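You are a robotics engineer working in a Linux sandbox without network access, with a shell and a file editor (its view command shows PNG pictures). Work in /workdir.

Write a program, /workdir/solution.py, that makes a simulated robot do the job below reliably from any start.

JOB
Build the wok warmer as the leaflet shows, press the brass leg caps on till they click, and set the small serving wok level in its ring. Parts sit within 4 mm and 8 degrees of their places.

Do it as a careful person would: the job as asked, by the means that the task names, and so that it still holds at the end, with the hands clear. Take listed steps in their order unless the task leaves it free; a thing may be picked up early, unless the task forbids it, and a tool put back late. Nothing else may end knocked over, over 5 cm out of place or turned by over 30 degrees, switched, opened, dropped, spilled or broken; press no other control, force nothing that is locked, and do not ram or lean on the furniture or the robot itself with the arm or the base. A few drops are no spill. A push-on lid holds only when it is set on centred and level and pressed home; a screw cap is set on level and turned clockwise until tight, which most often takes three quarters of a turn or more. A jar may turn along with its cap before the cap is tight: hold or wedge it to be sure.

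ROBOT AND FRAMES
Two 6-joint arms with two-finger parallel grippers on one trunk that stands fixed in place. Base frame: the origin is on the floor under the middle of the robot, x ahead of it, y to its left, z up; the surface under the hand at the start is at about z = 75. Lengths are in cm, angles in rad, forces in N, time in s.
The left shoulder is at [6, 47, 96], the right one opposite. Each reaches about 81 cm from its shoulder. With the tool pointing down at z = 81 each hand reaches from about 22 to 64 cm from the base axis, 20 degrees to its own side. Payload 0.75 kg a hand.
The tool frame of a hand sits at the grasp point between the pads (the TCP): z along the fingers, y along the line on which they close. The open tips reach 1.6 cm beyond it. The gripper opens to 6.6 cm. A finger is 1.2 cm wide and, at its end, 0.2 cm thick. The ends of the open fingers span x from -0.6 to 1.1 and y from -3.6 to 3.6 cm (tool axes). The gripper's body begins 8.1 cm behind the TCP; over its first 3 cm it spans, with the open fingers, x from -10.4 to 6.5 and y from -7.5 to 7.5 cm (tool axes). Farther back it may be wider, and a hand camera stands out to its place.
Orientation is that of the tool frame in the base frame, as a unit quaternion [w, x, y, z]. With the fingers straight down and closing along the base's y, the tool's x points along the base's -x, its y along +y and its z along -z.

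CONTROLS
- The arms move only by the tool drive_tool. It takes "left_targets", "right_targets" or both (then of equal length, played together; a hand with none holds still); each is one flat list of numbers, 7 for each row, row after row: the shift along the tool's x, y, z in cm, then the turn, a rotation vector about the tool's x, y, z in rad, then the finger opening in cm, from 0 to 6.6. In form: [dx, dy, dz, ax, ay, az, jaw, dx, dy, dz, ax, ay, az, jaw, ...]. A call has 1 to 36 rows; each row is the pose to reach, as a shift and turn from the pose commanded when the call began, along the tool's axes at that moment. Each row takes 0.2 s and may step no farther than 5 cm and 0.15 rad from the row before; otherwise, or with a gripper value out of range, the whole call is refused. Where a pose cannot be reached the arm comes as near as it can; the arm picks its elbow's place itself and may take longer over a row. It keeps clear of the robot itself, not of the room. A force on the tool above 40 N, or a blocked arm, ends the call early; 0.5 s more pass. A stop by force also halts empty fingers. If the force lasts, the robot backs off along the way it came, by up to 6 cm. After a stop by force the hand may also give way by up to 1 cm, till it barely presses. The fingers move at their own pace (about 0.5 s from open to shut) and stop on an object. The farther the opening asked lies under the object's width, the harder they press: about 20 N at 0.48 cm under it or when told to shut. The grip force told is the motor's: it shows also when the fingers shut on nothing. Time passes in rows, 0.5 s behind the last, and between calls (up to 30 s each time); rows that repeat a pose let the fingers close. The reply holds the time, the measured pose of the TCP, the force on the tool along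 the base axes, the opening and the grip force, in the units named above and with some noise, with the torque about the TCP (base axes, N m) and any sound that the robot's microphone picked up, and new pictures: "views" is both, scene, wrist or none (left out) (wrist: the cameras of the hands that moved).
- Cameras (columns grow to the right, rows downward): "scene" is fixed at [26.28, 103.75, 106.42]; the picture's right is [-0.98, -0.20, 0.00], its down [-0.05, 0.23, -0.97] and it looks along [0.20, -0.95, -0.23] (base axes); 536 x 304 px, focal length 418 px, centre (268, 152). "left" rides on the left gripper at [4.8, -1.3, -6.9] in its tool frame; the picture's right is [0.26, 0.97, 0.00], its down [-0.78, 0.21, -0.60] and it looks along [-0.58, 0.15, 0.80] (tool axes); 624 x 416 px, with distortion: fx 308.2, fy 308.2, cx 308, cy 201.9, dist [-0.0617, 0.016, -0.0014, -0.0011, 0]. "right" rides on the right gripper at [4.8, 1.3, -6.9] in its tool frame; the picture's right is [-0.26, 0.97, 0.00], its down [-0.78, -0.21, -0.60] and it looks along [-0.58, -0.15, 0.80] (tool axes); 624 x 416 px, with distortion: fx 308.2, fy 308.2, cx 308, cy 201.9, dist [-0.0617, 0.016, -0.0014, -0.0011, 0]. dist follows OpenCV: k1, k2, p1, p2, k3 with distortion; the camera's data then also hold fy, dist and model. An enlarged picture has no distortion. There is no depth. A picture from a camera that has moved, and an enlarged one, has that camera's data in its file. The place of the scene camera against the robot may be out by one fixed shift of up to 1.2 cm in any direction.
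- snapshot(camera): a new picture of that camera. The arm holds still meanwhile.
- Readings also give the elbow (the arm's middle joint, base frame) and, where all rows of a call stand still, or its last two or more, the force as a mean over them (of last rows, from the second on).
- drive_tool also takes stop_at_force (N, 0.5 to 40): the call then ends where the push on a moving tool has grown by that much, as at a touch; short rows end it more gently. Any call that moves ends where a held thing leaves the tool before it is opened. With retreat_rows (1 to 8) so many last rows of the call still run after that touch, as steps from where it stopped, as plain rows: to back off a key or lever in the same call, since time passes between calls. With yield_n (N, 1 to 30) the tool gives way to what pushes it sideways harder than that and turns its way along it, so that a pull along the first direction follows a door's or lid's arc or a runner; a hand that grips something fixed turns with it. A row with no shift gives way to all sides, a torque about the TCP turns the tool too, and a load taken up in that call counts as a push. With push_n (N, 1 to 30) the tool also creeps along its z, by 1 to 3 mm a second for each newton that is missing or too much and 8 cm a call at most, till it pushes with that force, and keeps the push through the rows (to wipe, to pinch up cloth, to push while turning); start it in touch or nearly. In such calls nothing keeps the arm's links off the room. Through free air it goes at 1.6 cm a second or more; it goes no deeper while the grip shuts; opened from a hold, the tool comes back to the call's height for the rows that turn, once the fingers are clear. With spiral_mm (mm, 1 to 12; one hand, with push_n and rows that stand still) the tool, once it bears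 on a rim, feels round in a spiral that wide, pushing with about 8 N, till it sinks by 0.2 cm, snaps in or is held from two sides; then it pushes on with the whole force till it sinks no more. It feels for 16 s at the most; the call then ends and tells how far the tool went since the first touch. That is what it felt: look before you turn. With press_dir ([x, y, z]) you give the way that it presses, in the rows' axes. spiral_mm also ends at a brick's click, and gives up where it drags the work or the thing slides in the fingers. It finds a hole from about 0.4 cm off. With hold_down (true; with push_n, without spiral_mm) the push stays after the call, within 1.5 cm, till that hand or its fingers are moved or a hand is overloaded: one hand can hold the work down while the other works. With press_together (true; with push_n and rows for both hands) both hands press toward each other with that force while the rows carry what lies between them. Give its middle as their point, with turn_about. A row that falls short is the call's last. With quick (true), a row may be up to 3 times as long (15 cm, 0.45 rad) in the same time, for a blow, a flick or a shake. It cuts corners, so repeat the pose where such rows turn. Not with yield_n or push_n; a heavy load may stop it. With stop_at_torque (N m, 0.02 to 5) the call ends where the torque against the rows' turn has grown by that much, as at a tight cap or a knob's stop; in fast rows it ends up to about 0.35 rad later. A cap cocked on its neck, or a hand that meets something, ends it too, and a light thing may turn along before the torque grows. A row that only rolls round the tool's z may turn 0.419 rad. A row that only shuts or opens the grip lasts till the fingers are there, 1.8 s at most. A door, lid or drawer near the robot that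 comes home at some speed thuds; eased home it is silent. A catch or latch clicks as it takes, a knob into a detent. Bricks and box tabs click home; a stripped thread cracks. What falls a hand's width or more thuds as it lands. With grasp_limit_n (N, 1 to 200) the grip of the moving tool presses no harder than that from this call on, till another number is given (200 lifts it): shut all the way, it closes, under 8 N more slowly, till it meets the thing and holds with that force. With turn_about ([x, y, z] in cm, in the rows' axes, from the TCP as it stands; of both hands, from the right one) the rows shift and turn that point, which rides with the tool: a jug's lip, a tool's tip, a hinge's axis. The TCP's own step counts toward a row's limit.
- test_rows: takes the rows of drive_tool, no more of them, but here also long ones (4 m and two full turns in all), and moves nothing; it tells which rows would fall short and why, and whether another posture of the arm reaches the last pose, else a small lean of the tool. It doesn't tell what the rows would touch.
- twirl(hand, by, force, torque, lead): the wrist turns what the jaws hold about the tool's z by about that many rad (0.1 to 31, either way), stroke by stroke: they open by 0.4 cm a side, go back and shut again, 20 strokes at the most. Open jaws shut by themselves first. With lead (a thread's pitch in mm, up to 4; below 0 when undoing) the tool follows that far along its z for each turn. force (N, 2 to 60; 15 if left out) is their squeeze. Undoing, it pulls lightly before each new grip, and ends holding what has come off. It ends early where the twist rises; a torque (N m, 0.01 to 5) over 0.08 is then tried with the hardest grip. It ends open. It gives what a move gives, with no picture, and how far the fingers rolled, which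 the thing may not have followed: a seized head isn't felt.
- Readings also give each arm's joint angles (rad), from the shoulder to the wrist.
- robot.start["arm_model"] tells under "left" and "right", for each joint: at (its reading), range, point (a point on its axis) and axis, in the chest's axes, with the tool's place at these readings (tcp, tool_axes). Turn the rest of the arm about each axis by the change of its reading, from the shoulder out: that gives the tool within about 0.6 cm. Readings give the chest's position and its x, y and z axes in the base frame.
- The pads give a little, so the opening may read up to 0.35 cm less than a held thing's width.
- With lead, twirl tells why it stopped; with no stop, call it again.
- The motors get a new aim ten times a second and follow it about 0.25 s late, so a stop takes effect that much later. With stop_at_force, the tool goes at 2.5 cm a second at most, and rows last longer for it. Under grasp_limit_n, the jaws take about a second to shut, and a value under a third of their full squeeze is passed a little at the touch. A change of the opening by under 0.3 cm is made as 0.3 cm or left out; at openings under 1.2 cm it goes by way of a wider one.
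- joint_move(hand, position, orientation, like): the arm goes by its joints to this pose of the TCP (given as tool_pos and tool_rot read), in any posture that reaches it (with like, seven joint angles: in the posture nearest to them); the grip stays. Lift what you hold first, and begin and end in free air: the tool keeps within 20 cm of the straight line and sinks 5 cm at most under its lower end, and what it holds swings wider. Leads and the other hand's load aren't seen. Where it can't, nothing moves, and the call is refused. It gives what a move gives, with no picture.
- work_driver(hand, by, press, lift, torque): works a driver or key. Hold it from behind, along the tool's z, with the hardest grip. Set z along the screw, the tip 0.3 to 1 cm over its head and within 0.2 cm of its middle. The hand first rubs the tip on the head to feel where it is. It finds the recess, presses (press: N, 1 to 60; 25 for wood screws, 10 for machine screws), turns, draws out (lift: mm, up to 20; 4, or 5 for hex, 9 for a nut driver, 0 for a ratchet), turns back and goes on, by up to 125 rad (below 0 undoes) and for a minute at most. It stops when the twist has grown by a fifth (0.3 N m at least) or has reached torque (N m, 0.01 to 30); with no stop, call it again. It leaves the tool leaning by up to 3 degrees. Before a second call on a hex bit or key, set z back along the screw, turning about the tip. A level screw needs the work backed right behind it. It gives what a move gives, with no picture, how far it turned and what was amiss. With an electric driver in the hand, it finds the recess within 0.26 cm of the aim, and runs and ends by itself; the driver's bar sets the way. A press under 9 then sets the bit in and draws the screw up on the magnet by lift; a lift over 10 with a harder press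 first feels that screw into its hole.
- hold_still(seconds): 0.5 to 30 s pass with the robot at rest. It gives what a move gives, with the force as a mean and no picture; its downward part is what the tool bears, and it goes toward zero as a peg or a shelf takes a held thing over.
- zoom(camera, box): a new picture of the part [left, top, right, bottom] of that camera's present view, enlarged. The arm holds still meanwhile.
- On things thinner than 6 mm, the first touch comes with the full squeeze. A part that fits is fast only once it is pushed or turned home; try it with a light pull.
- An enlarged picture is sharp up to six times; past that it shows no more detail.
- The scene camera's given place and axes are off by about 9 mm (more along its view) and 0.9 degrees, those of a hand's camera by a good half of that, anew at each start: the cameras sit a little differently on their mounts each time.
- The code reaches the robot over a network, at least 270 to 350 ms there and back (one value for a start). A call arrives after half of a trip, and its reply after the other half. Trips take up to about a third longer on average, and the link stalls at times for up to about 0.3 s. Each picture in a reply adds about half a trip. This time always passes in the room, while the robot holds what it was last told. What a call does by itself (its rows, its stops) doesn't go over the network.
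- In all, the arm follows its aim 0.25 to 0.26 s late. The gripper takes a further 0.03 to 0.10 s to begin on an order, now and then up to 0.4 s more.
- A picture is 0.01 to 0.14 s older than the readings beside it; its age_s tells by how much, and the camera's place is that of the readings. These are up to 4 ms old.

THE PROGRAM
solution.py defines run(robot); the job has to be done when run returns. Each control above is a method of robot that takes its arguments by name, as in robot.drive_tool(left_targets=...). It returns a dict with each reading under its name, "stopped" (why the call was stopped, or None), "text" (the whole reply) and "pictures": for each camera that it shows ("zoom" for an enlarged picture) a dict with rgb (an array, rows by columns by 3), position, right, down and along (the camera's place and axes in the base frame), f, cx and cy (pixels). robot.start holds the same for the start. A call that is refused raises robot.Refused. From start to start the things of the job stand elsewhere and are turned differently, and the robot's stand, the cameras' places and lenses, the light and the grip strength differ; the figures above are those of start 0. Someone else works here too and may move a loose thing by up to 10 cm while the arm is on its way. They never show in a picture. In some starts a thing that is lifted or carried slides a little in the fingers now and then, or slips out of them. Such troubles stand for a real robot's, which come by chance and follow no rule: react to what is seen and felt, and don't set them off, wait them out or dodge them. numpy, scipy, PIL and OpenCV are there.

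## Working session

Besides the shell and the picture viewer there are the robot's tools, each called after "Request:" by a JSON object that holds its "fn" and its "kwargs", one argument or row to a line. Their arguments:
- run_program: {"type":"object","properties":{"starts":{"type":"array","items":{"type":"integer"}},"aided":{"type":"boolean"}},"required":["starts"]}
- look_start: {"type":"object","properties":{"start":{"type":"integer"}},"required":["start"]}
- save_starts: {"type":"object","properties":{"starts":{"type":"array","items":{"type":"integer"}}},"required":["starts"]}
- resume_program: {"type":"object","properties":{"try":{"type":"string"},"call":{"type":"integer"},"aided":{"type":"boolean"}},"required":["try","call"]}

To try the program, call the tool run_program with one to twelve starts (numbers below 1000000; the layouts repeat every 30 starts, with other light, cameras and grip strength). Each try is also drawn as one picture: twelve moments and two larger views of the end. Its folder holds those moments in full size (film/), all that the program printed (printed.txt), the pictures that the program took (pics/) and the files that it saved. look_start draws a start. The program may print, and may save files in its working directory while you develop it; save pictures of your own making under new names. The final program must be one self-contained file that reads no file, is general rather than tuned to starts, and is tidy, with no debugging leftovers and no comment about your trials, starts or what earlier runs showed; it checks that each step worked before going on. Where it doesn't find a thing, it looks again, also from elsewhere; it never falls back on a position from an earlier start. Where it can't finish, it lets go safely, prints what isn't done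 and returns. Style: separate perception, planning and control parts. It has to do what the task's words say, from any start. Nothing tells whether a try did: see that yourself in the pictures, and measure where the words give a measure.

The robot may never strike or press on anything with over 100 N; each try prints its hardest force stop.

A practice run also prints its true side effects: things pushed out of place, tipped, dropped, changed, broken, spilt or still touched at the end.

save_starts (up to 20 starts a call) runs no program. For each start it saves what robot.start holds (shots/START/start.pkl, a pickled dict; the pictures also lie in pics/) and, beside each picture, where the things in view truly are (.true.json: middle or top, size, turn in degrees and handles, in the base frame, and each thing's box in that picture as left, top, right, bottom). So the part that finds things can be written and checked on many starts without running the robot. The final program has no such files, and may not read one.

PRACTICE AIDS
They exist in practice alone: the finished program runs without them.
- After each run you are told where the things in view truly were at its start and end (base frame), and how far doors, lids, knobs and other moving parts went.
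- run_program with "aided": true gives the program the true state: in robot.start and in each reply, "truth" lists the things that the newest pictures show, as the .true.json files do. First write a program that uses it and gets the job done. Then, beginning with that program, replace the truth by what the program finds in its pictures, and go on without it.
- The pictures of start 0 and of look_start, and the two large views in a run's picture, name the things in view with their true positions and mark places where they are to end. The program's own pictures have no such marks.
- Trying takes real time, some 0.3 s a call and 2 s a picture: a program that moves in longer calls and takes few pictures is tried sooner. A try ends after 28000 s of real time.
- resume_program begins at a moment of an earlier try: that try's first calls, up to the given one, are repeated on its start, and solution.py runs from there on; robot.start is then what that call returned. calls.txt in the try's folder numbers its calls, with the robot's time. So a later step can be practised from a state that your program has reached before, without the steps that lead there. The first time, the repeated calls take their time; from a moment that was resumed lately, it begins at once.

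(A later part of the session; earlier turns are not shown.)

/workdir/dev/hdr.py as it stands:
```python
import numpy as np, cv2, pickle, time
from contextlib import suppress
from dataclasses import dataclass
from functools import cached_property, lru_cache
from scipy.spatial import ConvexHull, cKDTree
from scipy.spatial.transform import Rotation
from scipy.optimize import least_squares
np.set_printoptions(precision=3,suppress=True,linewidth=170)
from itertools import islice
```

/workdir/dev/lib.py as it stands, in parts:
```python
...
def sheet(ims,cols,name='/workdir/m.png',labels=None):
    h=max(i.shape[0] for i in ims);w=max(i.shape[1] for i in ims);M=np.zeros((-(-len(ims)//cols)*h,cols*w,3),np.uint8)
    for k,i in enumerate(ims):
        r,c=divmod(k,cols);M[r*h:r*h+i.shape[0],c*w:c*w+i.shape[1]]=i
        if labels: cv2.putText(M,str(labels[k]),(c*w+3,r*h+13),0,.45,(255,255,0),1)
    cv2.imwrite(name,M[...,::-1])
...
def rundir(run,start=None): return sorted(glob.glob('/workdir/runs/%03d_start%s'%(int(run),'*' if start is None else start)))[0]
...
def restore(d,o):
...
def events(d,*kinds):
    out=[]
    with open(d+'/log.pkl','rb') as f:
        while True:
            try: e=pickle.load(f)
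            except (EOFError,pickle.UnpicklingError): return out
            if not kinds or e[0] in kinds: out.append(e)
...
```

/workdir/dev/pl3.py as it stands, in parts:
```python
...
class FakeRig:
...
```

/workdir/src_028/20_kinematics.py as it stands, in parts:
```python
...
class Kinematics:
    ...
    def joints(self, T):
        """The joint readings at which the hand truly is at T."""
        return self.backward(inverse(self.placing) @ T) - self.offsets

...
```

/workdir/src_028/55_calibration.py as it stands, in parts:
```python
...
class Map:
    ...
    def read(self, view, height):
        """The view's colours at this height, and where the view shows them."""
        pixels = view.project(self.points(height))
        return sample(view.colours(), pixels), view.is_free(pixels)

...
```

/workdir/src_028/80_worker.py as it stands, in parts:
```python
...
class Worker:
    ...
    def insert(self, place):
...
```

View /workdir/m.png

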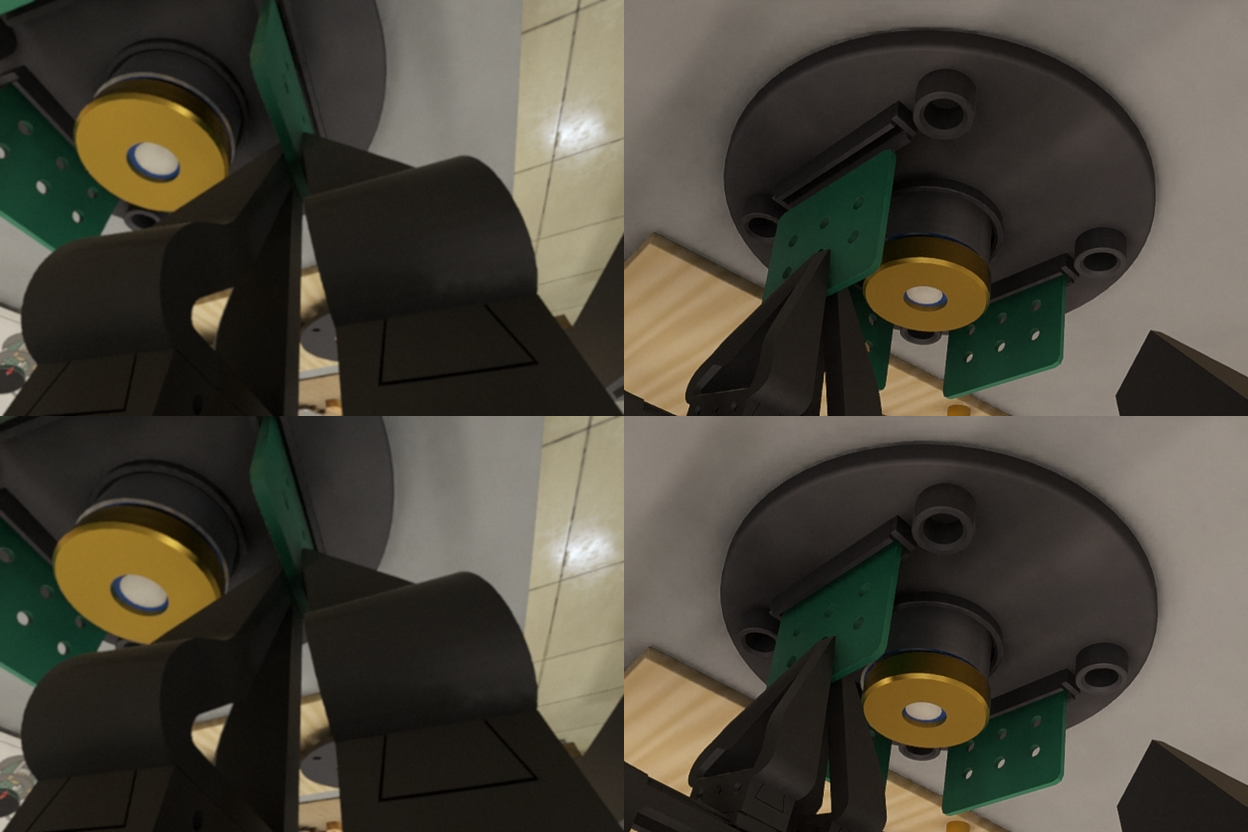

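```bash
cd /workdir/dev; sed -n 1,60p lib.py; ls ../runs/030_start76/pics | wc -l; ls ../runs/030_start76/pics | tail -4
```

```text
import glob,sys,os
exec(open('/workdir/dev/hdr.py').read())
for _f in sorted(glob.glob('/workdir/src/[1-9]*.py')): exec(compile(open(_f).read(),_f,'exec'))
def overlay(view,items,scale=1,crop=None,gamma=.7,solids=()):
    im=(255*(view.rgb/255.)**gamma).astype(np.uint8);o=np.zeros(2)
    if crop is not None:
        P=np.vstack([view.project(apply(T,s.outline(apply(inverse(T),view.eye))[:,:3])) for s,T in items[:1]])
        c=(P.max(0)+P.min(0))/2;h=(P.max(0)-P.min(0)).max()*.6+4;scale=crop/2/h;o=c-h;size=(crop,crop)
    else: size=tuple((view.size*scale).astype(int))
    im=cv2.warpAffine(im,np.array([[scale,0,-o[0]*scale],[0,scale,-o[1]*scale]]),size,flags=cv2.INTER_CUBIC)
    for k,(s,T) in enumerate(items):
        X=apply(T,s.outline(apply(inverse(T),view.eye))[:,:3]);X=X[view.shows(X,solids)]
        for u in (view.project(X)-o)*scale: cv2.circle(im,tuple(np.round(u*8).astype(int)),8,[(255,0,0),(0,255,0),(0,255,255)][k%3],-1,cv2.LINE_AA,3)
    return im
def sheet(ims,cols,name='/workdir/m.png',labels=None):
    h=max(i.shape[0] for i in ims);w=max(i.shape[1] for i in ims);M=np.zeros((-(-len(ims)//cols)*h,cols*w,3),np.uint8)
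    for k,i in enumerate(ims):
        r,c=divmod(k,cols);M[r*h:r*h+i.shape[0],c*w:c*w+i.shape[1]]=i
        if labels: cv2.putText(M,str(labels[k]),(c*w+3,r*h+13),0,.45,(255,255,0),1)
    cv2.imwrite(name,M[...,::-1])
def old_view(e):
    hands=[]
    for side,T in e['tools'].items():
        hands+=moved(e['T']@inverse(e['mount']),Hand.fingers(e['widths'][side])) if side==e['side'] else moved(T,Hand.solids(e['widths'][side]))
    return View(e['pic'],e['T'],hands)
def load(run): return pickle.load(open(glob.glob('/workdir/runs/%s*'%run)[0]+'/log.pkl','rb'))
import json,functools
def rundir(run,start=None): return sorted(glob.glob('/workdir/runs/%03d_start%s'%(int(run),'*' if start is None else start)))[0]
@functools.lru_cache(None)
def _picfiles(d): return [f for f in sorted(glob.glob(d+'/pics/*.png'),key=lambda f:int(os.path.basename(f).split('_')[0])) if not os.path.basename(f).startswith('000_')][0 if glob.glob(d+'/pics/000_*') else 1:]
def picture(d,meta):
    f=d+'/pics/000_%s.png'%meta['name'] if meta['index']<0 else _picfiles(d)[meta['index']]
    assert meta['name'] in os.path.basename(f),(f,meta['name'])
    return dict(meta,rgb=np.ascontiguousarray(cv2.imread(f)[...,::-1]))
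def restore(d,o):
    if isinstance(o,list): return [restore(d,v) for v in o]
    if not isinstance(o,dict): return o
    k=o.get('@')
    if k=='shape': return globals().get(o['name'])
    if k=='solid':
        if o['key'] is None: return None
        n,i=o['key']; return [Hand.FINGER,*Hand.BODY,Hand.CAMERA][i] if n=='hand' else globals()[n].solids[i][1]
    if k=='view':
        h=restore(d,o['hands']); v=View(picture(d,o['meta']),o['camera'],h[:2],h[2:],o['margin']); v.meta=o['meta']; v.play=o.get('play',v.play); return v
    if k=='data': return globals()[o['cls']](**restore(d,o['fields']))
    return {a:restore(d,b) for a,b in o.items()}
def events(d,*kinds):
    out=[]
    with open(d+'/log.pkl','rb') as f:
        while True:
            try: e=pickle.load(f)
            except (EOFError,pickle.UnpicklingError): return out
            if not kinds or e[0] in kinds: out.append(e)
def P(T): return 'xyz %s tilt %.1f yaw %.1f'%(T[:3,3].round(2),np.degrees(tilt_of(T)),np.degrees(yaw_of(T)))
def world_of(W):
    w=World();G=globals();w.things=[Thing(G[n],T,m) for n,T,m in W['things']];w.base=w.things[0]
    w.boards=[Thing(b,T) for b,T in zip((PARTS_BOARD,WOK_BOARD),W['boards'])];w.clutter,w.front,w.back,w.unknown_top=W['clutter'],W['front'],W['back'],TABLE
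    w.right,w.left=W.get('right',-65),W.get('left',65)
    return w
def gauges(d,kind='gauge',only=None):
1442
997_right.json
997_right.png
999_right.json
999_right.png
```

```bash
cd /workdir/dev; cat > _v.py <<'E'
from lib import *
d=rundir(30,76)
ev=[e for e in events(d,'look','enlarge','gauge') if 408<=e[1]<=440]
print([(e[0],e[1]) for e in ev])
print(ev[0][:2], type(ev[0][-1]), ev[0][-1].keys() if isinstance(ev[0][-1],dict) else '')
E
python _v.py; sed -n 1,60p hdr.py | head -5; grep -n "_log\b\|def _log\|def _trace" *.py | head -5
```

```text
[('look', 409), ('enlarge', 410), ('gauge', 410), ('look', 417), ('enlarge', 418), ('gauge', 418), ('look', 425), ('enlarge', 426), ('gauge', 426), ('look', 429), ('look', 431), ('look', 433), ('look', 435), ('look', 438), ('look', 440)]
('look', 409) <class 'dict'> dict_keys(['args', 'kw', 'result'])
import numpy as np, cv2, pickle, time
from contextlib import suppress
from dataclasses import dataclass
from functools import cached_property, lru_cache
from scipy.spatial import ConvexHull, cKDTree
t1.py:8:        _log('errors',state=sc.calibration.state,base=sc.base.pose); _say(sc.calibration.state[:36].reshape(2,18)*np.r_[[57.3]*6,1,1,1,[57.3]*3,1,1,1,[57.3]*3])
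t1.py:11:            v=sc.look_at(arm,(x,y,76),d,**k); _log('survey',view=v,side=arm.side,tag=tag,q=arm.q,truth=_STATE['truth'])
t2.py:8:        sc.survey(); _log('world',**_world(world)); _say('survey done',len(world.things))
t2.py:15:                    _log('close',i=i,k=k,view=v,zoom=z,shape=t.shape,pose=t.pose,truth=_STATE['truth'])
t3.py:23:            if name!='anchor': _log(name,world=_world(s.world),index=s.world.things.index(th),fits=[dict(views=v,guess=g_,twists=tw,pose=f.pose,support=f.support) for sh,v,g_,tw,f in F[:1]])
```

```bash
cd /workdir/dev; cat > _v.py <<'E'
from lib import *
d=rundir(30,76)
ev=[e for e in events(d,'look','enlarge') if e[1] in (417,418,425,426,438,440)]
vs=[restore(d,e[-1]['result']) for e in ev]
sheet([cv2.resize((255*(v.rgb/255.)**.7).astype(np.uint8),(624,416)) for v in vs],2,labels=[e[1] for e in ev])
E
python _v.py; python - <<'E'
import pickle,sys
sys.path.insert(0,'/workdir/dev')
from lib import *
d=rundir(30,76)
for e in events(d):
    if 416<=e[1]<=425 and e[0] not in('look','enlarge','gauge'):
        x=e[-1]
        print(e[0],e[1],{k:(np.round(v,2) if k in('right_tool_pos','right_width','right_wrist_force') else '') for k,v in (x.get('reply') or x).items() if k in('right_tool_pos','right_width','right_wrist_force')} if isinstance(x,dict) else '')
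E
```

```text
call 416 {'right_tool_pos': array([46.66,  9.99, 84.42]), 'right_wrist_force': array([2.2, 4.6, 0.7]), 'right_width': np.float64(1.3)}
call 417 {'right_tool_pos': array([46.66,  9.98, 84.38]), 'right_wrist_force': array([1.6, 3.3, 0.4]), 'right_width': np.float64(1.3)}
call 418 {}
call 419 {'right_tool_pos': array([46.8 , 10.4 , 85.99]), 'right_wrist_force': array([-14.5, -20.2,   2. ]), 'right_width': np.float64(1.3)}
call 420 {'right_tool_pos': array([46.7 , 10.18, 85.94]), 'right_wrist_force': array([-18.7, -25.9,   5.2]), 'right_width': np.float64(1.3)}
call 421 {'right_tool_pos': array([46.44,  9.8 , 83.71]), 'right_wrist_force': array([ -9.6, -14.9,   6.8]), 'right_width': np.float64(1.3)}
call 422 {'right_tool_pos': array([46.57, 10.11, 86.22]), 'right_wrist_force': array([-15.5, -22.9,   3.8]), 'right_width': np.float64(1.3)}
call 423 {'right_tool_pos': array([46.44, 10.04, 84.88]), 'right_wrist_force': array([-6.8, -8. ,  3.5]), 'right_width': np.float64(2.6)}
call 424 {'right_tool_pos': array([45.17,  8.7 , 88.41]), 'right_wrist_force': array([ 9.6, 14.9, -0.5]), 'right_width': np.float64(2.6)}
call 425 {'right_tool_pos': array([45.16,  8.68, 88.39]), 'right_wrist_force': array([11.1, 15.6, -1.9]), 'right_width': np.float64(2.6)}
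```

View /workdir/m.png

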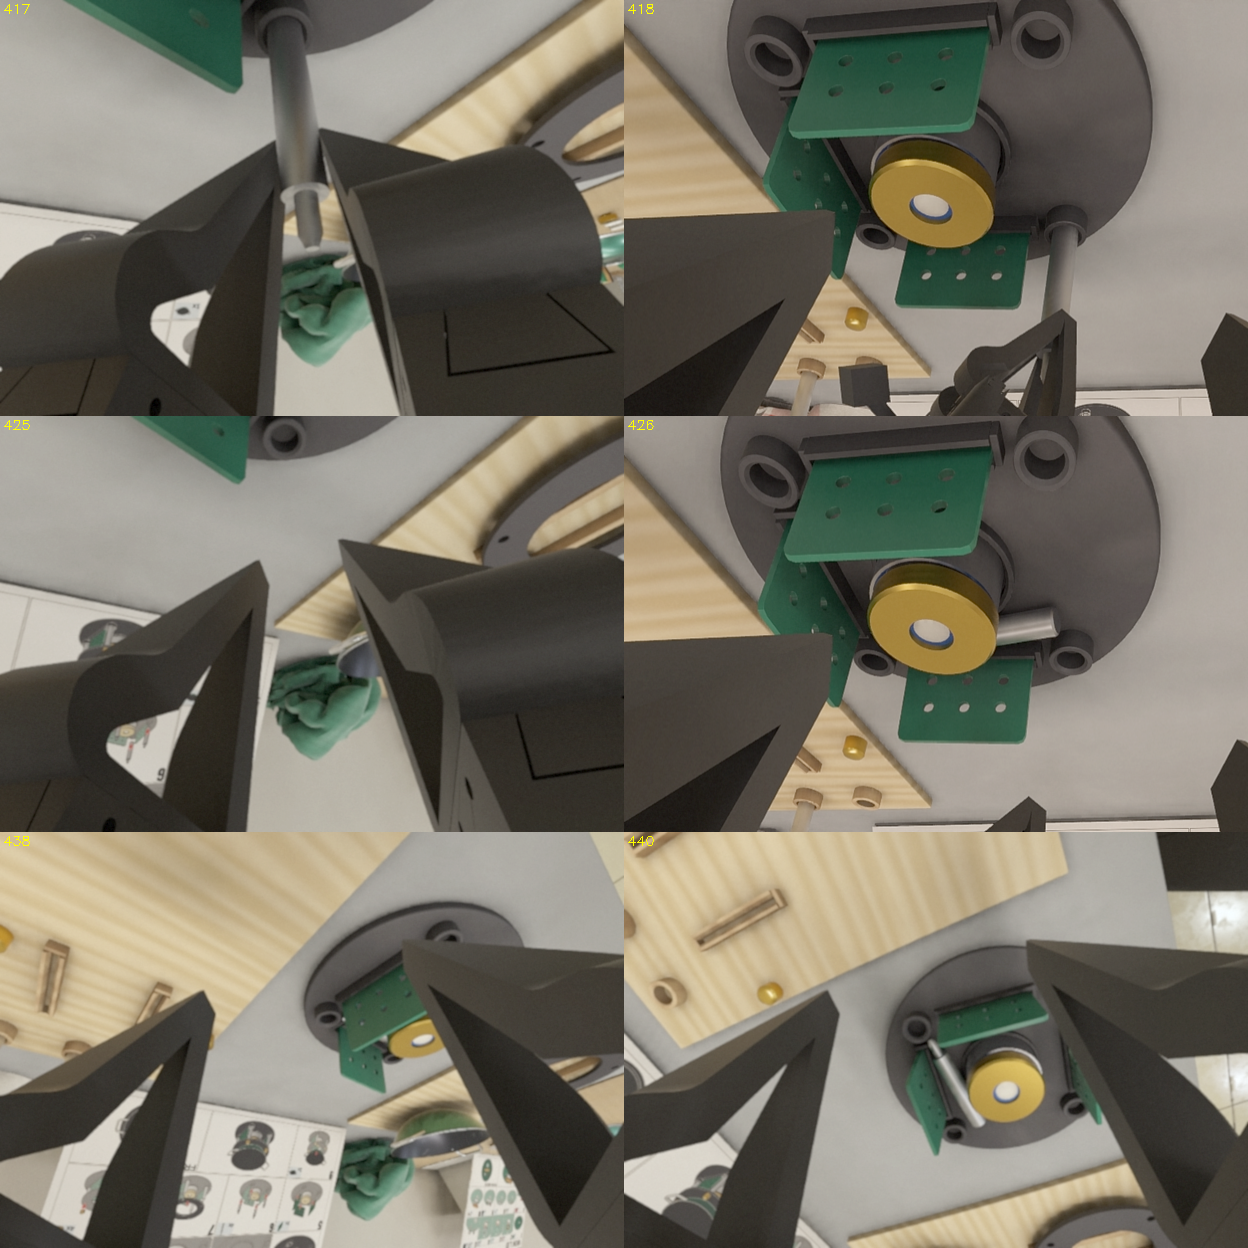

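```bash
cd /workdir/dev; python - <<'E'
from lib import *
np.set_printoptions(linewidth=200,suppress=True,precision=3)
d=rundir(30,76)
for e in events(d,'call'):
    if 411<=e[1]<=425:
        x=e[-1]; r=x.get('reply') or x
        a=x.get('args') or x.get('kw') or {}
        if 'right_tool_pos' in r:
            t=a.get('right_targets')
            print(e[1],'%.1f'%r['t'],np.round(r['right_tool_pos'],2),np.round(r['right_joint angles'],3),np.round(r['right_wrist_force'],0),r['stopped'], None if t is None else (len(t)//7,np.round(t[-7:],3)))
print(x.keys())
E
cat ../src/20_kinematics.py
```

```text
411 888.6 [46.76 10.01 85.05] [ 0.956  1.138  0.     0.468 -0.028  0.99   0.054] [ -8. -12.  -0.] None (4, array([ 1.951, -0.546,  2.433,  0.005,  0.038, -0.004,  0.   ]))
412 890.2 [46.79 10.05 85.07] [ 0.956  1.145  0.     0.452 -0.028  0.998  0.054] [ -8. -12.  -1.] None (4, array([-0.077,  0.104, -0.   , -0.005, -0.004,  0.003,  0.   ]))
413 891.9 [46.66 10.03 84.41] [ 0.958  1.138  0.     0.49  -0.026  0.969  0.056] [ 4.  7. -5.] None (4, array([-0.91 ,  0.075, -1.308, -0.004, -0.021,  0.002,  0.   ]))
414 893.6 [46.5   9.8  84.97] [ 0.958  1.11   0.     0.527 -0.026  0.963  0.056] [11. 16. -3.] None (4, array([-0.208, -0.006, -0.565,  0.   ,  0.003,  0.   ,  0.   ]))
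415 895.3 [46.74 10.01 85.12] [ 0.956  1.127  0.     0.489 -0.028  0.976  0.061] [ -8. -13.  -0.] None (4, array([ 1.081, -0.124,  1.72 ,  0.006,  0.019,  0.003,  0.   ]))
416 896.9 [46.66  9.99 84.42] [ 0.956  1.14   0.     0.485 -0.026  0.976  0.061] [2. 5. 1.] None (4, array([ 0.601,  0.124,  0.659, -0.006,  0.009, -0.003,  0.   ]))
417 898.0 [46.66  9.98 84.38] [ 0.956  1.14   0.     0.487 -0.026  0.974  0.061] [2. 3. 0.] None (1, array([0., 0., 0., 0., 0., 0., 0.]))
419 901.0 [46.8  10.4  85.99] [ 0.96   1.159  0.     0.401 -0.031  1.026  0.063] [-14. -20.   2.] None (6, array([ 0.005,  0.356,  0.315,  0.009,  0.011, -0.001,  0.   ]))
420 902.6 [46.7  10.18 85.94] [ 0.96   1.157  0.     0.4   -0.028  1.044  0.061] [-19. -26.   5.] None (4, array([ 1.045, -0.421,  0.879,  0.003,  0.031, -0.001,  0.   ]))
421 904.3 [46.44  9.8  83.71] [ 0.96   1.171  0.     0.435 -0.03   1.023  0.063] [-10. -15.   7.] None (4, array([ 0.972,  0.421,  0.734, -0.003,  0.029,  0.001,  0.   ]))
422 906.2 [46.57 10.11 86.22] [ 0.96   1.155  0.     0.393 -0.03   1.058  0.065] [-16. -23.   4.] None (5, array([-1.434, -0.022, -1.736, -0.001, -0.035,  0.001,  0.   ]))
423 907.7 [46.44 10.04 84.88] [ 0.962  1.164  0.     0.412 -0.03   1.042  0.065] [-7. -8.  4.] None (2, array([0. , 0. , 0. , 0. , 0. , 0. , 2.6]))
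424 910.6 [45.17  8.7  88.41] [ 0.965  0.983  0.     0.651 -0.031  0.99   0.072] [10. 15. -0.] None (10, array([-1.747,  0.227, -6.217, -0.002, -0.037,  0.003,  2.6  ]))
425 911.6 [45.16  8.68 88.39] [ 0.965  0.983  0.     0.654 -0.031  0.99   0.072] [11. 16. -2.] None (1, array([0. , 0. , 0. , 0. , 0. , 0. , 2.6]))
dict_keys(['name', 'args', 'reply'])
# ----------------------------------------------------------------------------
# Kinematics of one arm, and its calibration
# ----------------------------------------------------------------------------

class Kinematics:
    """Nominal chain of an arm plus the errors found by calibration.

    `errors` holds six joint offsets, a twist of the camera on the hand and a
    twist of the whole arm about the middle of the work area.
    """

    UPPER, ELBOW_OFFSET, FOREARM, HAND = 30.0, 5.955, 30.0, 19.97
    WORK_CENTRE = np.array([42.0, 0.0, 78.0])
    ERROR_SPREAD = np.array([0.02, 0.015, 0.015, 0.05, 0.04, 0.04,
                             0.4, 0.4, 0.4, 0.012, 0.012, 0.012,
                             0.6, 0.6, 0.6, 0.006, 0.006, 0.006])

    def __init__(self, side, start):
        model = start["arm_model"][side]
        self.sign = 1 if side == "right" else -1
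        self.shoulder = np.array(model["point"][1]) + np.round(start["chest position"])
        self.low, self.high = np.delete(np.array(model["range"]), 2, 0).T
        self.side = side
        self.given_mount = inverse(given_tool_pose(start, side)) @ given_camera_pose(start["pictures"][side])
        self.set_errors(np.zeros(18))

    def set_errors(self, errors):
        self.errors = np.array(errors, float)
        self.offsets = self.errors[:6]
        self.mount = twisted(self.given_mount, self.errors[6:12])
        centre = pose(self.WORK_CENTRE)
        self.placing = twisted(centre, self.errors[12:]) @ inverse(centre)

    def links(self, q):
        """The nominal frames behind each of the six joints."""
        s = self.sign
        waist = pose(self.shoulder) @ turn_z(s * q[0])
        upper = waist @ turn_y(q[1])
        fore = upper @ shift(self.ELBOW_OFFSET, 0, self.UPPER) @ turn_y(q[2])
        rolled = fore @ shift(z=self.FOREARM) @ turn_z(s * q[3])
        bent = rolled @ turn_y(q[4])
        return waist, upper, fore, rolled, bent, bent @ turn_z(s * q[5])

    def forward(self, q):
        return self.links(q)[-1] @ shift(z=self.HAND)

    def jacobian(self, q, point):
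        """Motion of a point of the hand and turn of the hand for each joint (6 x 6)."""
        links = self.links(q)
        axes = np.array([T[:3, 1] if k in (1, 2, 4) else self.sign * T[:3, 2] for k, T in enumerate(links)])
        origins = np.array([T[:3, 3] for T in links])
        return np.vstack([np.cross(axes, point - origins).T, axes.T])

    def backward(self, T):
        """Nominal joint angles (elbow up) for tool poses T (..., 4, 4); NaN beyond full stretch."""
        R = T[..., :3, :3]
        wrist = T[..., :3, 3] - self.HAND * R[..., 2] - self.shoulder
        x, y, z = wrist[..., 0], wrist[..., 1], wrist[..., 2]
        upper, crank = np.hypot(self.UPPER, self.ELBOW_OFFSET), np.arctan2(self.ELBOW_OFFSET, self.UPPER)
        cosine = (x * x + y * y + z * z - upper ** 2 - self.FOREARM ** 2) / (2 * upper * self.FOREARM)
        bend = np.arccos(np.where(np.abs(cosine) < 1, cosine, np.nan))
        waist = np.arctan2(y, x)
        lean = (np.arctan2(np.hypot(x, y), z) - crank
                - np.arctan2(self.FOREARM * np.sin(bend), upper + self.FOREARM * np.cos(bend)))
        cw, sw, cf, sf = np.cos(waist), np.sin(waist), np.cos(lean + bend + crank), np.sin(lean + bend + crank)
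        forearm_axes = np.stack([np.stack([cw * cf, sw * cf, -sf], -1), np.stack([-sw, cw, 0 * cw], -1),
                                 np.stack([cw * sf, sw * sf, cf], -1)], -2)
        M = forearm_axes @ R
        return np.stack([self.sign * waist, lean, bend + crank,
                         self.sign * np.arctan2(M[..., 1, 2], M[..., 0, 2]),
                         np.arccos(np.clip(M[..., 2, 2], -1, 1)),
                         self.sign * np.arctan2(M[..., 2, 1], -M[..., 2, 0])], -1)

    def tool(self, q):
        """Where the hand truly is at these joint readings."""
        return self.placing @ self.forward(q + self.offsets)

    def camera(self, q):
        return self.tool(q) @ self.mount

    def joints(self, T):
        """The joint readings at which the hand truly is at T."""
        return self.backward(inverse(self.placing) @ T) - self.offsets

    def joints_of_reply(self, reply):
        """Joint readings, sharpened with the finer reading of the tool's pose."""
        q = np.delete(reply[self.side + "_joint angles"], 2)
        T = self.forward(q)
        weights = np.repeat([1 / 0.01, 1 / 0.0006], 3)
        A = np.vstack([self.jacobian(q, T[:3, 3]) * weights[:, None], np.eye(6) / 0.0007])
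        b = np.r_[difference(given_tool_pose(reply, self.side), T) * weights, np.zeros(6)]
        return q + np.linalg.lstsq(A, b, rcond=None)[0]

    def error_jacobian(self, q, point):
        """Motion of a point that rides with the camera, and its turn, for each of the errors (6 x 18)."""
        tool_axes = np.kron(np.eye(2), self.tool(q)[:3, :3])
        return np.hstack([self.jacobian(q + self.offsets, apply(inverse(self.placing), point)),
                          transfer(self.camera(q)[:3, 3], point) @ tool_axes, transfer(self.WORK_CENTRE, point)])

    def slack(self, T):
        """How far (rad) the poses T are from a joint's end or a singular posture; below 0 is out of reach."""
        q = self.joints(T)
        margins = np.concatenate([q - self.low, self.high - q, q[..., 2:3] - 0.3, q[..., 4:5] - 0.25,
                                  2.2 - np.abs(q[..., 3:4]), 1.45 - np.abs(q[..., :1]), 2.5 - q[..., 2:3]], -1)
        return np.nan_to_num(margins.min(-1), nan=-1.0)


def given_camera_pose(picture):
    u, _, v = np.linalg.svd(np.array([picture["right"], picture["down"], picture["along"]], float).T)
    return pose(picture["position"], u @ v)


def given_tool_pose(reply, side):
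    w, x, y, z = reply[side + "_tool_rot"]
    return pose(reply[side + "_tool_pos"], Rotation.from_quat([x, y, z, w]).as_matrix())
```

```bash
cd /workdir/dev; cat ../src/72_grips.py; python - <<'E'
from lib import *
np.set_printoptions(linewidth=200,suppress=True,precision=2)
rows=[]
for d in sorted(glob.glob('/workdir/runs/02[4-7]_*'))+sorted(glob.glob('/workdir/runs/030_*')):
    if not os.path.exists(d+'/log.pkl'): continue
    last={}
    for e in events(d,'call'):
        x=e[-1]; r=x['reply']; a=x['args']
        for s in('left','right'):
            if s+'_tool_pos' not in r: continue
            t=a.get(s+'_targets')
            if t is not None and s in last and len(t)==7 and not np.any(t[:6]) and a.get('views'):
                rows.append((r[s+'_joint angles'][3],np.linalg.norm(np.array(r[s+'_tool_pos'])-last[s]),r[s+'_width']))
            last[s]=np.array(r[s+'_tool_pos'])
R=np.array(rows)
for lo,hi in zip([0,.35,.4,.45,.5,.55,.6,.7,.8,1],[.35,.4,.45,.5,.55,.6,.7,.8,1,3]):
    m=(R[:,0]>=lo)&(R[:,0]<hi)
    if m.any(): print(lo,hi,m.sum(),np.quantile(R[m,1],[.5,.9,.99,1]))
E
```

```text
# ----------------------------------------------------------------------------
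# Planning: ways to hold each part, and the choice among them
# ----------------------------------------------------------------------------

def pinch(pitch, bite):
    """A hand in the x-z plane whose pads meet at the origin, `bite` behind the tips."""
    return turn_y(np.pi - pitch) @ shift(-Hand.TIP_X, 0, bite - Hand.TIP_Z)


def graze(pitch):
    """A hand in the x-z plane whose fingertips just touch z = 0."""
    return raised(pinch(pitch, 0), 0.52 * abs(np.sin(pitch)))


class Grips:
    """Tool poses in a part's frame with their costs; each may be turned by any of the part's symmetries.

    Rough ones are only good for shifting a part that lies on its side. `shallow` grips are for a flat part
    on the floor: the fingertips stop `HOVER` above it and feel their way down before they shut.
    """

    HOVER = 0.25

    def __init__(self, shape, width, opening, choices, shallow=False):
        self.shape, self.width, self.opening, self.shallow = shape, width, opening, shallow
        self.release, self.hover = min(width + 1.2, opening), self.HOVER * shallow
        self.poses, self.costs = (np.array([choice[k] for choice in choices]) for k in (0, 1))
        self.rough = np.array([any(choice[2:]) for choice in choices])


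def grips_across(shape, heights, bites, rooms, others=()):
    """Across a turned part; earlier heights, bites and amounts of room between the fingers are the better ones."""
    pitches = np.radians(np.r_[0:60:10, 60:180:15])
    choices = [(shift(z=height) @ pinch(pitch, bite), 0.3 * i + 0.5 * j + 0.6 * min(pitch ** 2, 2), False)
               for i, height in enumerate(heights) for j, bite in enumerate(bites) for pitch in np.r_[pitches, -pitches[1:]]]
    return [Grips(shape, 2 * shape.radius, min(2 * shape.radius + room, Hand.WIDEST),
                  [(T, cost + 2.5 * k, rough) for T, cost, rough in choices + list(others)]) for k, room in enumerate(rooms)]


def ring_grips(hand):
    return [(turn_z(a) @ shift(7.07) @ turn_z(side * np.pi / 2) @ hand(pitch), 3 * a ** 2 + 2 * pitch ** 2)
            for a in (0, -0.2, 0.2, -0.4, 0.4) for side in (-1, 1) for pitch in np.radians(np.arange(-45, 46, 15))]


def any_way(shape):
    """Rough grips on a small part that lies on its side."""
    return [(pose(shape.middle) @ turn_y(np.pi / 2) @ turn_z(a) @ pinch(pitch, bite), 7 - bite + abs(np.sin(2 * a)), True)
            for a in np.arange(16) * np.pi / 8 for pitch in (0, 0.3, 0.6, 0.8) for bite in (0.45, 0.25)]


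GRIPS = {
    HOLDER: grips_across(HOLDER, (1.7, 2.0, 1.3), (0.6,), (1.0,)),
    CELL: grips_across(CELL, (3.1, 3.3, 2.6, 1.7), (0.5,), (1.4,)),
    COLLAR: grips_across(COLLAR, (0.75, 0.9, 0.45), (0.5,), (1.0,)),
    LEG: grips_across(LEG, (6.6, 7.1, 6.0, 4.8, 3.4, 2.0), (0.9, 0.3, 0.15), (1.8, 0.8)),
    CAP: grips_across(CAP, (0.75, 0.9, 0.6), (0.5, 0.25), (1.5, 0.8), any_way(CAP)),
    PLATE: [Grips(PLATE, 2 * Plate.HALF_THICK, 2.0,
                  [(shift(x, 0, 4.7) @ pinch(pitch, 0.9), 0.6 * abs(x) + 0.6 * pitch ** 2)
                   for x in (0, -1.2, 1.2, -2.4, 2.4) for pitch in np.radians(np.arange(-70, 71, 10))]),
            Grips(PLATE, 2 * Plate.HALF_THICK, 1.3,
                  [(shift(x, 0, z) @ pinch(pitch, 0.7), 4 + 0.6 * pitch ** 2) for pitch in np.radians(np.arange(-120, 121, 5))
                   for x, z in ((0, 4.9), (-2.4, 4.7), (2.4, 4.7), (-2.9, 5.0), (2.9, 5.0), (-2.9, 3.5), (2.9, 3.5))]),
            Grips(PLATE, Plate.HEIGHT, Hand.WIDEST,
                  [(pose(PLATE.middle) @ turn_x(np.pi / 2) @ turned @ shift(z=-Plate.HALF_THICK) @ graze(pitch), 2 + 2 * pitch ** 2)
                   for turned in turns_about_z(2) for pitch in np.radians(np.arange(-55, 56, 5))], shallow=True)],
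    RING: [Grips(RING, 3.66, 5.2, ring_grips(lambda pitch: shift(z=0.3) @ pinch(pitch, 0.9))),
           Grips(RING, 3.66, 5.2, [(T, cost + 3) for T, cost in ring_grips(graze)], shallow=True)],
    WOK: [Grips(WOK, 0.3, 3.0,
                [(turn_z(a) @ shift(7.75, 0, 4.27) @ turn_y(0.46) @ turn_z(side * np.pi / 2) @ pinch(pitch, 0.9), 4 * pitch ** 2)
                 for a in np.radians(np.arange(40, 141, 10)) for side in (-1, 1) for pitch in (0, -0.3, 0.3, -0.6, 0.6)])],
}
PRESSES = Grips(CAP, 0.0, 0.0,
                [(shift(z=CAP.height) @ turn_y(np.pi - pitch) @ shift(-Hand.TIP_X - 0.45 * np.sign(pitch), 0, -Hand.TIP_Z), 8 * pitch)
                 for pitch in np.radians(np.arange(0, 41, 10))])
NUDGES = Grips(BASE, 0.0, 0.0, [(turned @ graze(pitch), abs(pitch) + abs(turned[0, 0]))
                                for turned in turns_about_z(8) for pitch in (0, 0.3, 0.6, -0.3)], shallow=True)
SOCKET_GRIPS = Grips(BASE, 2 * Base.SOCKET[1], 3.1,
                     [(shift(x, y, Base.FLOOR + height) @ turn_z(azimuth((-x, -y)) + a) @ shift(-outward) @ pinch(pitch, 0.5),
                       5 * (height - 0.8) + 5 * outward + 0.3 * a ** 2)
                      for x, y in Base.SOCKETS for height in (0.8, 1.0, 1.2) for outward in (0, 0.2, 0.35)
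                      for a in np.linspace(-0.8, 0.8, 9) for pitch in np.radians(np.arange(0, 51, 10))])


class Options:
    """What each grip costs an arm on a part at pose T. Clearances are worked out only when they matter."""

    BACK, LIFT, LEAST_GAP = 4.0, 3.0, 0.12

    def __init__(self, arm, grips, T, obstacles, opening):
        self.arm, self.grips, self.obstacles, self.opening = arm, grips, obstacles, opening
        self.tools = T @ grips.shape.symmetries[None] @ grips.poses[:, None]
        slack = np.min([arm.chain.slack(tools) for tools in
                        (self.tools, self.tools @ shift(z=-self.BACK), raised(self.tools, self.LIFT))], 0)
        q = arm.chain.joints(self.tools)
        self.costs = np.where(slack > 0.03, q[..., 3] ** 2 + 0.15 * q[..., 5] ** 2 + 0.15 / np.maximum(slack, 0.03), np.inf)
        within = np.isfinite(self.costs)
        over_floor = obstacles.over_floor(apply(raised(self.tools[within], grips.hover), Hand.corners(opening)))
        self.costs[within] += np.where(over_floor > self.LEAST_GAP, 0, np.inf)
        self.checked = np.zeros(self.costs.shape, bool)

    def best_tool(self, grip):
        return self.tools[grip, self.costs[grip].argmin()]

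    def settled(self, grip):
        """Whether the cost of this grip is final; if not, it gets nearer to that."""
        key = grip, self.costs[grip].argmin()
        if self.checked[key]:
            return True
        gap, T = np.inf, raised(self.tools[key], self.grips.hover)
        for passed in [T @ shift(z=-back) for back in (0, 1.5, self.BACK, 7)] + [raised(T, 1.5), raised(T, 4)]:
            if gap > self.LEAST_GAP:
                gap = min(gap, self.obstacles.hand(passed, self.opening))
        self.costs[key] += 0.25 / gap if gap > self.LEAST_GAP else np.inf
        self.checked[key] = True
        return False


def best_grip(costs, *ends, below=np.inf):
    """The cheapest grip that serves at all the ends, and its cost; None if there is none `below` that cost."""
    while True:
        totals = costs + sum(end.costs.min(1) for end in ends)
        grip = totals.argmin()
        if totals[grip] >= below:
            return None, np.inf
        if all([end.settled(grip) for end in ends]):
            return grip, totals[grip]
0 0.35 32 [0.08 0.56 1.78 2.08]
0.35 0.4 30 [0.05 0.45 0.85 0.93]
0.4 0.45 92 [0.02 0.24 0.43 0.68]
0.45 0.5 87 [0.02 0.07 0.22 0.28]
0.5 0.55 137 [0.02 0.07 0.18 0.25]
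0.55 0.6 170 [0.02 0.08 0.16 0.34]
0.6 0.7 474 [0.02 0.08 0.26 0.33]
0.7 0.8 560 [0.02 0.07 0.19 0.45]
0.8 1 1475 [0.02 0.07 0.2  0.51]
1 3 5782 [0.02 0.06 0.16 0.69]
```

```bash
cd /workdir/dev; cat np.py; cat ed.py | head -30; sed -n 150,272p ../src/70_world.py
```

```text
exec(open('/workdir/dev/pl3.py').read().split("if __name__")[0])
def noplans(s,run=25):
    d=rundir(run,s);st=events(d,'start')[0][2]['reply']
    for k,n,e in events(d,'noplan'):
        w=world_of(e['world']);t=w.things[e['index']];pl=Planner(FakeRig(st),w)
        mouth=DESIGN[t.shape][0]
        yield n,w,t,pl,Place(e['goal'],mouth,w.base)
def draw(w,t=None,size=500,centre=None,half=22):
    im=np.full((size,size,3),60,np.uint8);c=(t.centre if centre is None else centre)[:2];k=size/2/half
    for o in w.boards+w.things:
        C=o.cloud;col=(255,60,60) if o is t else (200,170,110) if o in w.boards else {PLATE:(40,200,120),BASE:(130,130,130)}.get(o.shape,(230,230,230))
        for p in C: cv2.circle(im,(int(size/2-(p[1]-c[1])*k),int(size/2-(p[0]-c[0])*k)),1,col,-1)
    return im
if __name__=='__main__':
  ims=[];L=[]
  for s in(42,46,47,48):
    for n,w,t,pl,goal in noplans(s):
        if t.shape is not PLATE: continue
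        ob=w.obstacles(t)
        g=[['%.0f'%best_grip(G.costs,Options(a,G,t.pose,ob,G.opening))[1] for a in pl.rig.arms] for G in GRIPS[PLATE]]
        print(s,n,t.centre.round(1),'tilt %.0f'%np.degrees(angle_between(t.pose[:3,1]*np.sign(t.pose[2,1]),UP)),'mounted',sum(p.mounted for p in w.all_of(PLATE)),g,len(pl.stopovers(t)))
        ims.append(draw(w,t,300));L.append('%d/%d'%(s,n))
  sheet(ims,5,labels=L)
def sub(p,*pairs):
    p='/workdir/'+(p if '/' in p else 'src/'+p);s=open(p).read()
    for a,b in zip(pairs[::2],pairs[1::2]):
        assert s.count(a)==1,(p,s.count(a),a)
        s=s.replace(a,b)
    open(p,'w').write(s)
def between(p,a,b,new):
    p='/workdir/'+(p if '/' in p else 'src/'+p);s=open(p).read();i=s.index(a);j=len(s) if b is None else s.index(b,i)
    open(p,'w').write(s[:i]+new+s[j:])
        back, trunk = self.world.back + 0.25 * (z - TABLE) - x, np.maximum(x - 18.3, np.minimum(x - 14.0, z - 84.5))
        return np.minimum(z - floor, np.minimum(back, trunk)).min(-1)

    def gap(self, T, solids):
        """From solids that ride with the pose T to the nearest thing."""
        gap = self.FAR
        for place, hull in moved(T, solids):
            corners = apply(place, hull.corners)
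            low, high = corners.min(0) - gap, corners.max(0) + gap
            if low[2] < self.top:
                near = self.points[((self.points > low) & (self.points < high)).all(1)]
                gap = hull.distance(apply(inverse(place), near)).min(initial=gap)
        return gap

    def hand(self, T, opening):
        return min(self.over_floor(apply(T, Hand.corners(opening))), self.gap(T, Hand.solids(opening)))

    def load(self, points):
        near = points[points[:, 2] < self.top + self.FAR]
        gap = self.tree.query(near, distance_upper_bound=self.FAR)[0].min(initial=self.FAR)
        return min(self.over_floor(points), gap)


HAND_BALLS = np.array([(0, 0, -0.5, 4.2), (0, 4, -5, 3.6), (0, -4, -5, 3.6), (0, 5.5, -8.6, 3.2), (0, -5.5, -8.6, 3.2),
                       (4.6, 0, -8.2, 3.0), (-7, 0, -11.5, 4.6), (0, 0, -11, 4.0), (0, 0, -16, 4.5)])


def arm_balls(chain, q):
    """Balls (x, y, z, radius) that wrap an arm."""
    links = chain.links(q)
    shoulder, elbow, wrist = (links[k][:3, 3] for k in (1, 2, 3))
    return np.vstack([np.c_[apply(links[5] @ shift(z=chain.HAND), HAND_BALLS[:, :3]), HAND_BALLS[:, 3]],
                      np.c_[np.linspace(shoulder, elbow, 5), np.full(5, 6.5)],
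                      np.c_[np.linspace(elbow, wrist, 6)[1:], np.full(5, 5.0)]])


def balls_gap(a, b):
    return (np.linalg.norm(a[:, None, :3] - b[:, :3], axis=-1) - a[:, None, 3] - b[:, 3]).min()


def view_pose(chain, target, distance, facing, pitch, pixel=(310, 115)):
    """The pose of a hand whose camera has the target at this distance and pixel."""
    T = tool_pose((0, 0, 0), facing, pitch)
    ray = unit([pixel[0] - 308, pixel[1] - 202, 308])
    return pose(target - apply(T @ chain.mount, ray * distance)) @ T


class Router:
    """Paths for one arm, with its load if it has one, past the things and the other arm."""

    MARGIN = 1.2

    def __init__(self, world, arm):
        other, hold = arm.rig.other(arm), world.hold
        self.arm, self.chain, self.other, self.load = arm, arm.chain, arm_balls(other.chain, other.q), None
        if hold:
            hold.follow()
        if world.is_loaded(arm):
            self.obstacles, self.load = world.obstacles(hold.thing), apply(hold.in_hand, thinned(hold.thing.shape.cloud, 400))
        else:
            self.obstacles = world.obstacles()

    def clearance(self, q):
        T = self.chain.tool(q)
        gap = min(self.obstacles.hand(T, max(self.arm.opening, self.arm.jaw)), balls_gap(arm_balls(self.chain, q), self.other) - 1.5)
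        return gap if self.load is None else min(gap, self.obstacles.load(apply(T, self.load)))

    def allows(self, T):
        return self.chain.slack(T) > 0.02 and self.clearance(self.chain.joints(T)) > self.MARGIN

    def doorway(self, T, way, least):
        """The nearest pose, at least so far from T along `way` if the arm reaches so far, at which the hand is in the clear."""
        distances = np.r_[np.arange(0, least, 0.5), least + np.arange(9) * 1.5]
        poses = np.array([pose(distance * way) @ T for distance in distances])
        slack = self.chain.slack(poses)
        reached = np.logical_and.accumulate(slack > min(slack[0] - 0.01, 0.02)).sum()
        poses = poses[min((distances < least).sum(), reached - 1):reached]
        gaps = [min(self.clearance(q), self.MARGIN) for q in self.chain.joints(poses)]
        return poses[np.argmax(gaps)]

    def is_clear(self, a, b):
        """Whether the joints can go from a to b; close to the ends it may be as tight as they are."""
        count = int(3 * self.arm.rows_needed(a, b)) + 2
        steps = np.linspace(a, b, count + 1)
        ends = [(self.chain.tool(q)[:3, 3], self.clearance(q) - 0.15) for q in (a, b)]
        for k in sorted(range(1, count), key=lambda k: -(k & -k)):
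            position = self.chain.tool(steps[k])[:3, 3]
            needed = min(self.MARGIN, *(gap + 0.1 * np.linalg.norm(position - end) for end, gap in ends))
            if self.clearance(steps[k]) < needed:
                return False
        return True

    def above(self, q, height):
        """Joints of a pose higher by `height`, drawn toward the shoulder as far as that needs."""
        T = self.chain.tool(q)
        inward = unit((self.chain.shoulder - T[:3, 3]) * (1, 1, 0))
        for drawn in (0, 2, 4, 7, 11):
            higher = pose(height * UP + drawn * inward) @ T
            if self.chain.slack(higher) > 0.02:
                return self.chain.joints(higher)
        return q

    def route(self, goal):
        """Joint waypoints to the pose `goal`, or None."""
        a, b = self.arm.q, self.chain.joints(goal)
        for rise, fall in ((0, 0), (4, 0), (0, 4), (4, 4), (9, 4), (4, 9), (9, 9), (15, 9), (9, 15), (16, 16)):
            stops = [a] + [self.above(q, h) for q, h in ((a, rise), (b, fall)) if h] + [b]
            if all(self.is_clear(p, q) for p, q in zip(stops, stops[1:])):
                return stops[1:]
        home = self.chain.joints(rest_pose(self.chain))
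        for rise, fall in ((0, 0), (6, 6), (14, 14)):
            stops = [a, self.above(a, rise), home, self.above(b, fall), b]
            if all(self.is_clear(p, q) for p, q in zip(stops, stops[1:])):
                return stops[1:]
        return None


def rest_pose(chain):
    return tool_pose((34, -chain.sign * 36, 103), chain.sign * 0.4, 0.2)


def is_parked(arm):
    return np.linalg.norm(difference(arm.pose, rest_pose(arm.chain))) < 3
```

```bash
cd /workdir/dev; cat > _v.py <<'E'
exec(open('/workdir/dev/pl3.py').read().split("if __name__")[0])
import re
np.set_printoptions(linewidth=200,suppress=True,precision=2)
out=[]
for d in sorted(glob.glob('/workdir/runs/02[5-7]_*'))+sorted(glob.glob('/workdir/runs/030_*')):
    if not os.path.exists(d+'/log.pkl'): continue
    E=events(d,'call','take','start')
    if not [e for e in E if e[0]=='start']: continue
    rig=FakeRig([e for e in E if e[0]=='start'][0][2]['reply'])
    calls={e[1]:e[2] for e in E if e[0]=='call'}
    takes=[e for e in E if e[0]=='take']
    L=open(d+'/log.txt').read().splitlines()
    for k,(_,n,e) in enumerate(takes):
        arm=getattr(rig,e['side']); q=arm.chain.joints(np.array([e['start'],e['end']]))[:,2]
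        stop=takes[k+1][1] if k+1<len(takes) else 1e9
        lines=[l for l in L if re.match(r'\[(\d+)',l) and n<=int(re.match(r'\[(\d+)',l).group(1))<stop]
        out.append((d,n,e,q,sum('TROUBLE' in l for l in lines),sum('thread' in l for l in lines),[l.split('TROUBLE')[1].split('|')[0] for l in lines if 'TROUBLE' in l][:2]))
pickle.dump(out,open('/tmp/takes.pkl','wb'))
Q=np.array([o[3] for o in out]);T=np.array([o[4]>0 for o in out]);H=np.array([o[5] for o in out])
for j in(0,1):
  print('start' if j==0 else 'end')
  for lo,hi in zip([0,.4,.45,.5,.55,.6,.7,.8,1],[.4,.45,.5,.55,.6,.7,.8,1,3]):
    m=(Q[:,j]>=lo)&(Q[:,j]<hi)
    if m.any(): print(lo,hi,m.sum(),T[m].sum(),(H[m]>1).sum())
for o in out:
    if o[3].min()<.56: print(os.path.basename(o[0]),o[1],o[2]['world']['things'][o[2]['index']][0],o[2]['side'],o[3],o[5],o[6])
E
time python _v.py
```

```text
start
0.55 0.6 1 1 0
0.6 0.7 8 3 1
0.7 0.8 10 1 1
0.8 1 66 15 1
1 3 685 151 79
end
0.5 0.55 6 4 0
0.55 0.6 12 3 4
0.6 0.7 53 9 13
0.7 0.8 66 15 18
0.8 1 213 38 23
1 3 420 102 24
025_start43 256 PLATE right [1.56 0.51] 1 [' the wind plate has not stayed in its place ']
025_start44 272 PLATE right [1.46 0.52] 0 [' the right arm did not arrive (chaos) ']
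025_start44 297 PLATE right [1.44 0.52] 1 []
027_start63 359 PLATE right [1.58 0.54] 1 []
030_start76 384 LEG right [0.98 0.53] 1 [' the leg is not where it was ']
030_start76 550 LEG right [1.2  0.53] 1 [' a leg is nowhere to be seen ']
real	0m9.125s
user	0m7.774s
sys	0m1.075s
```

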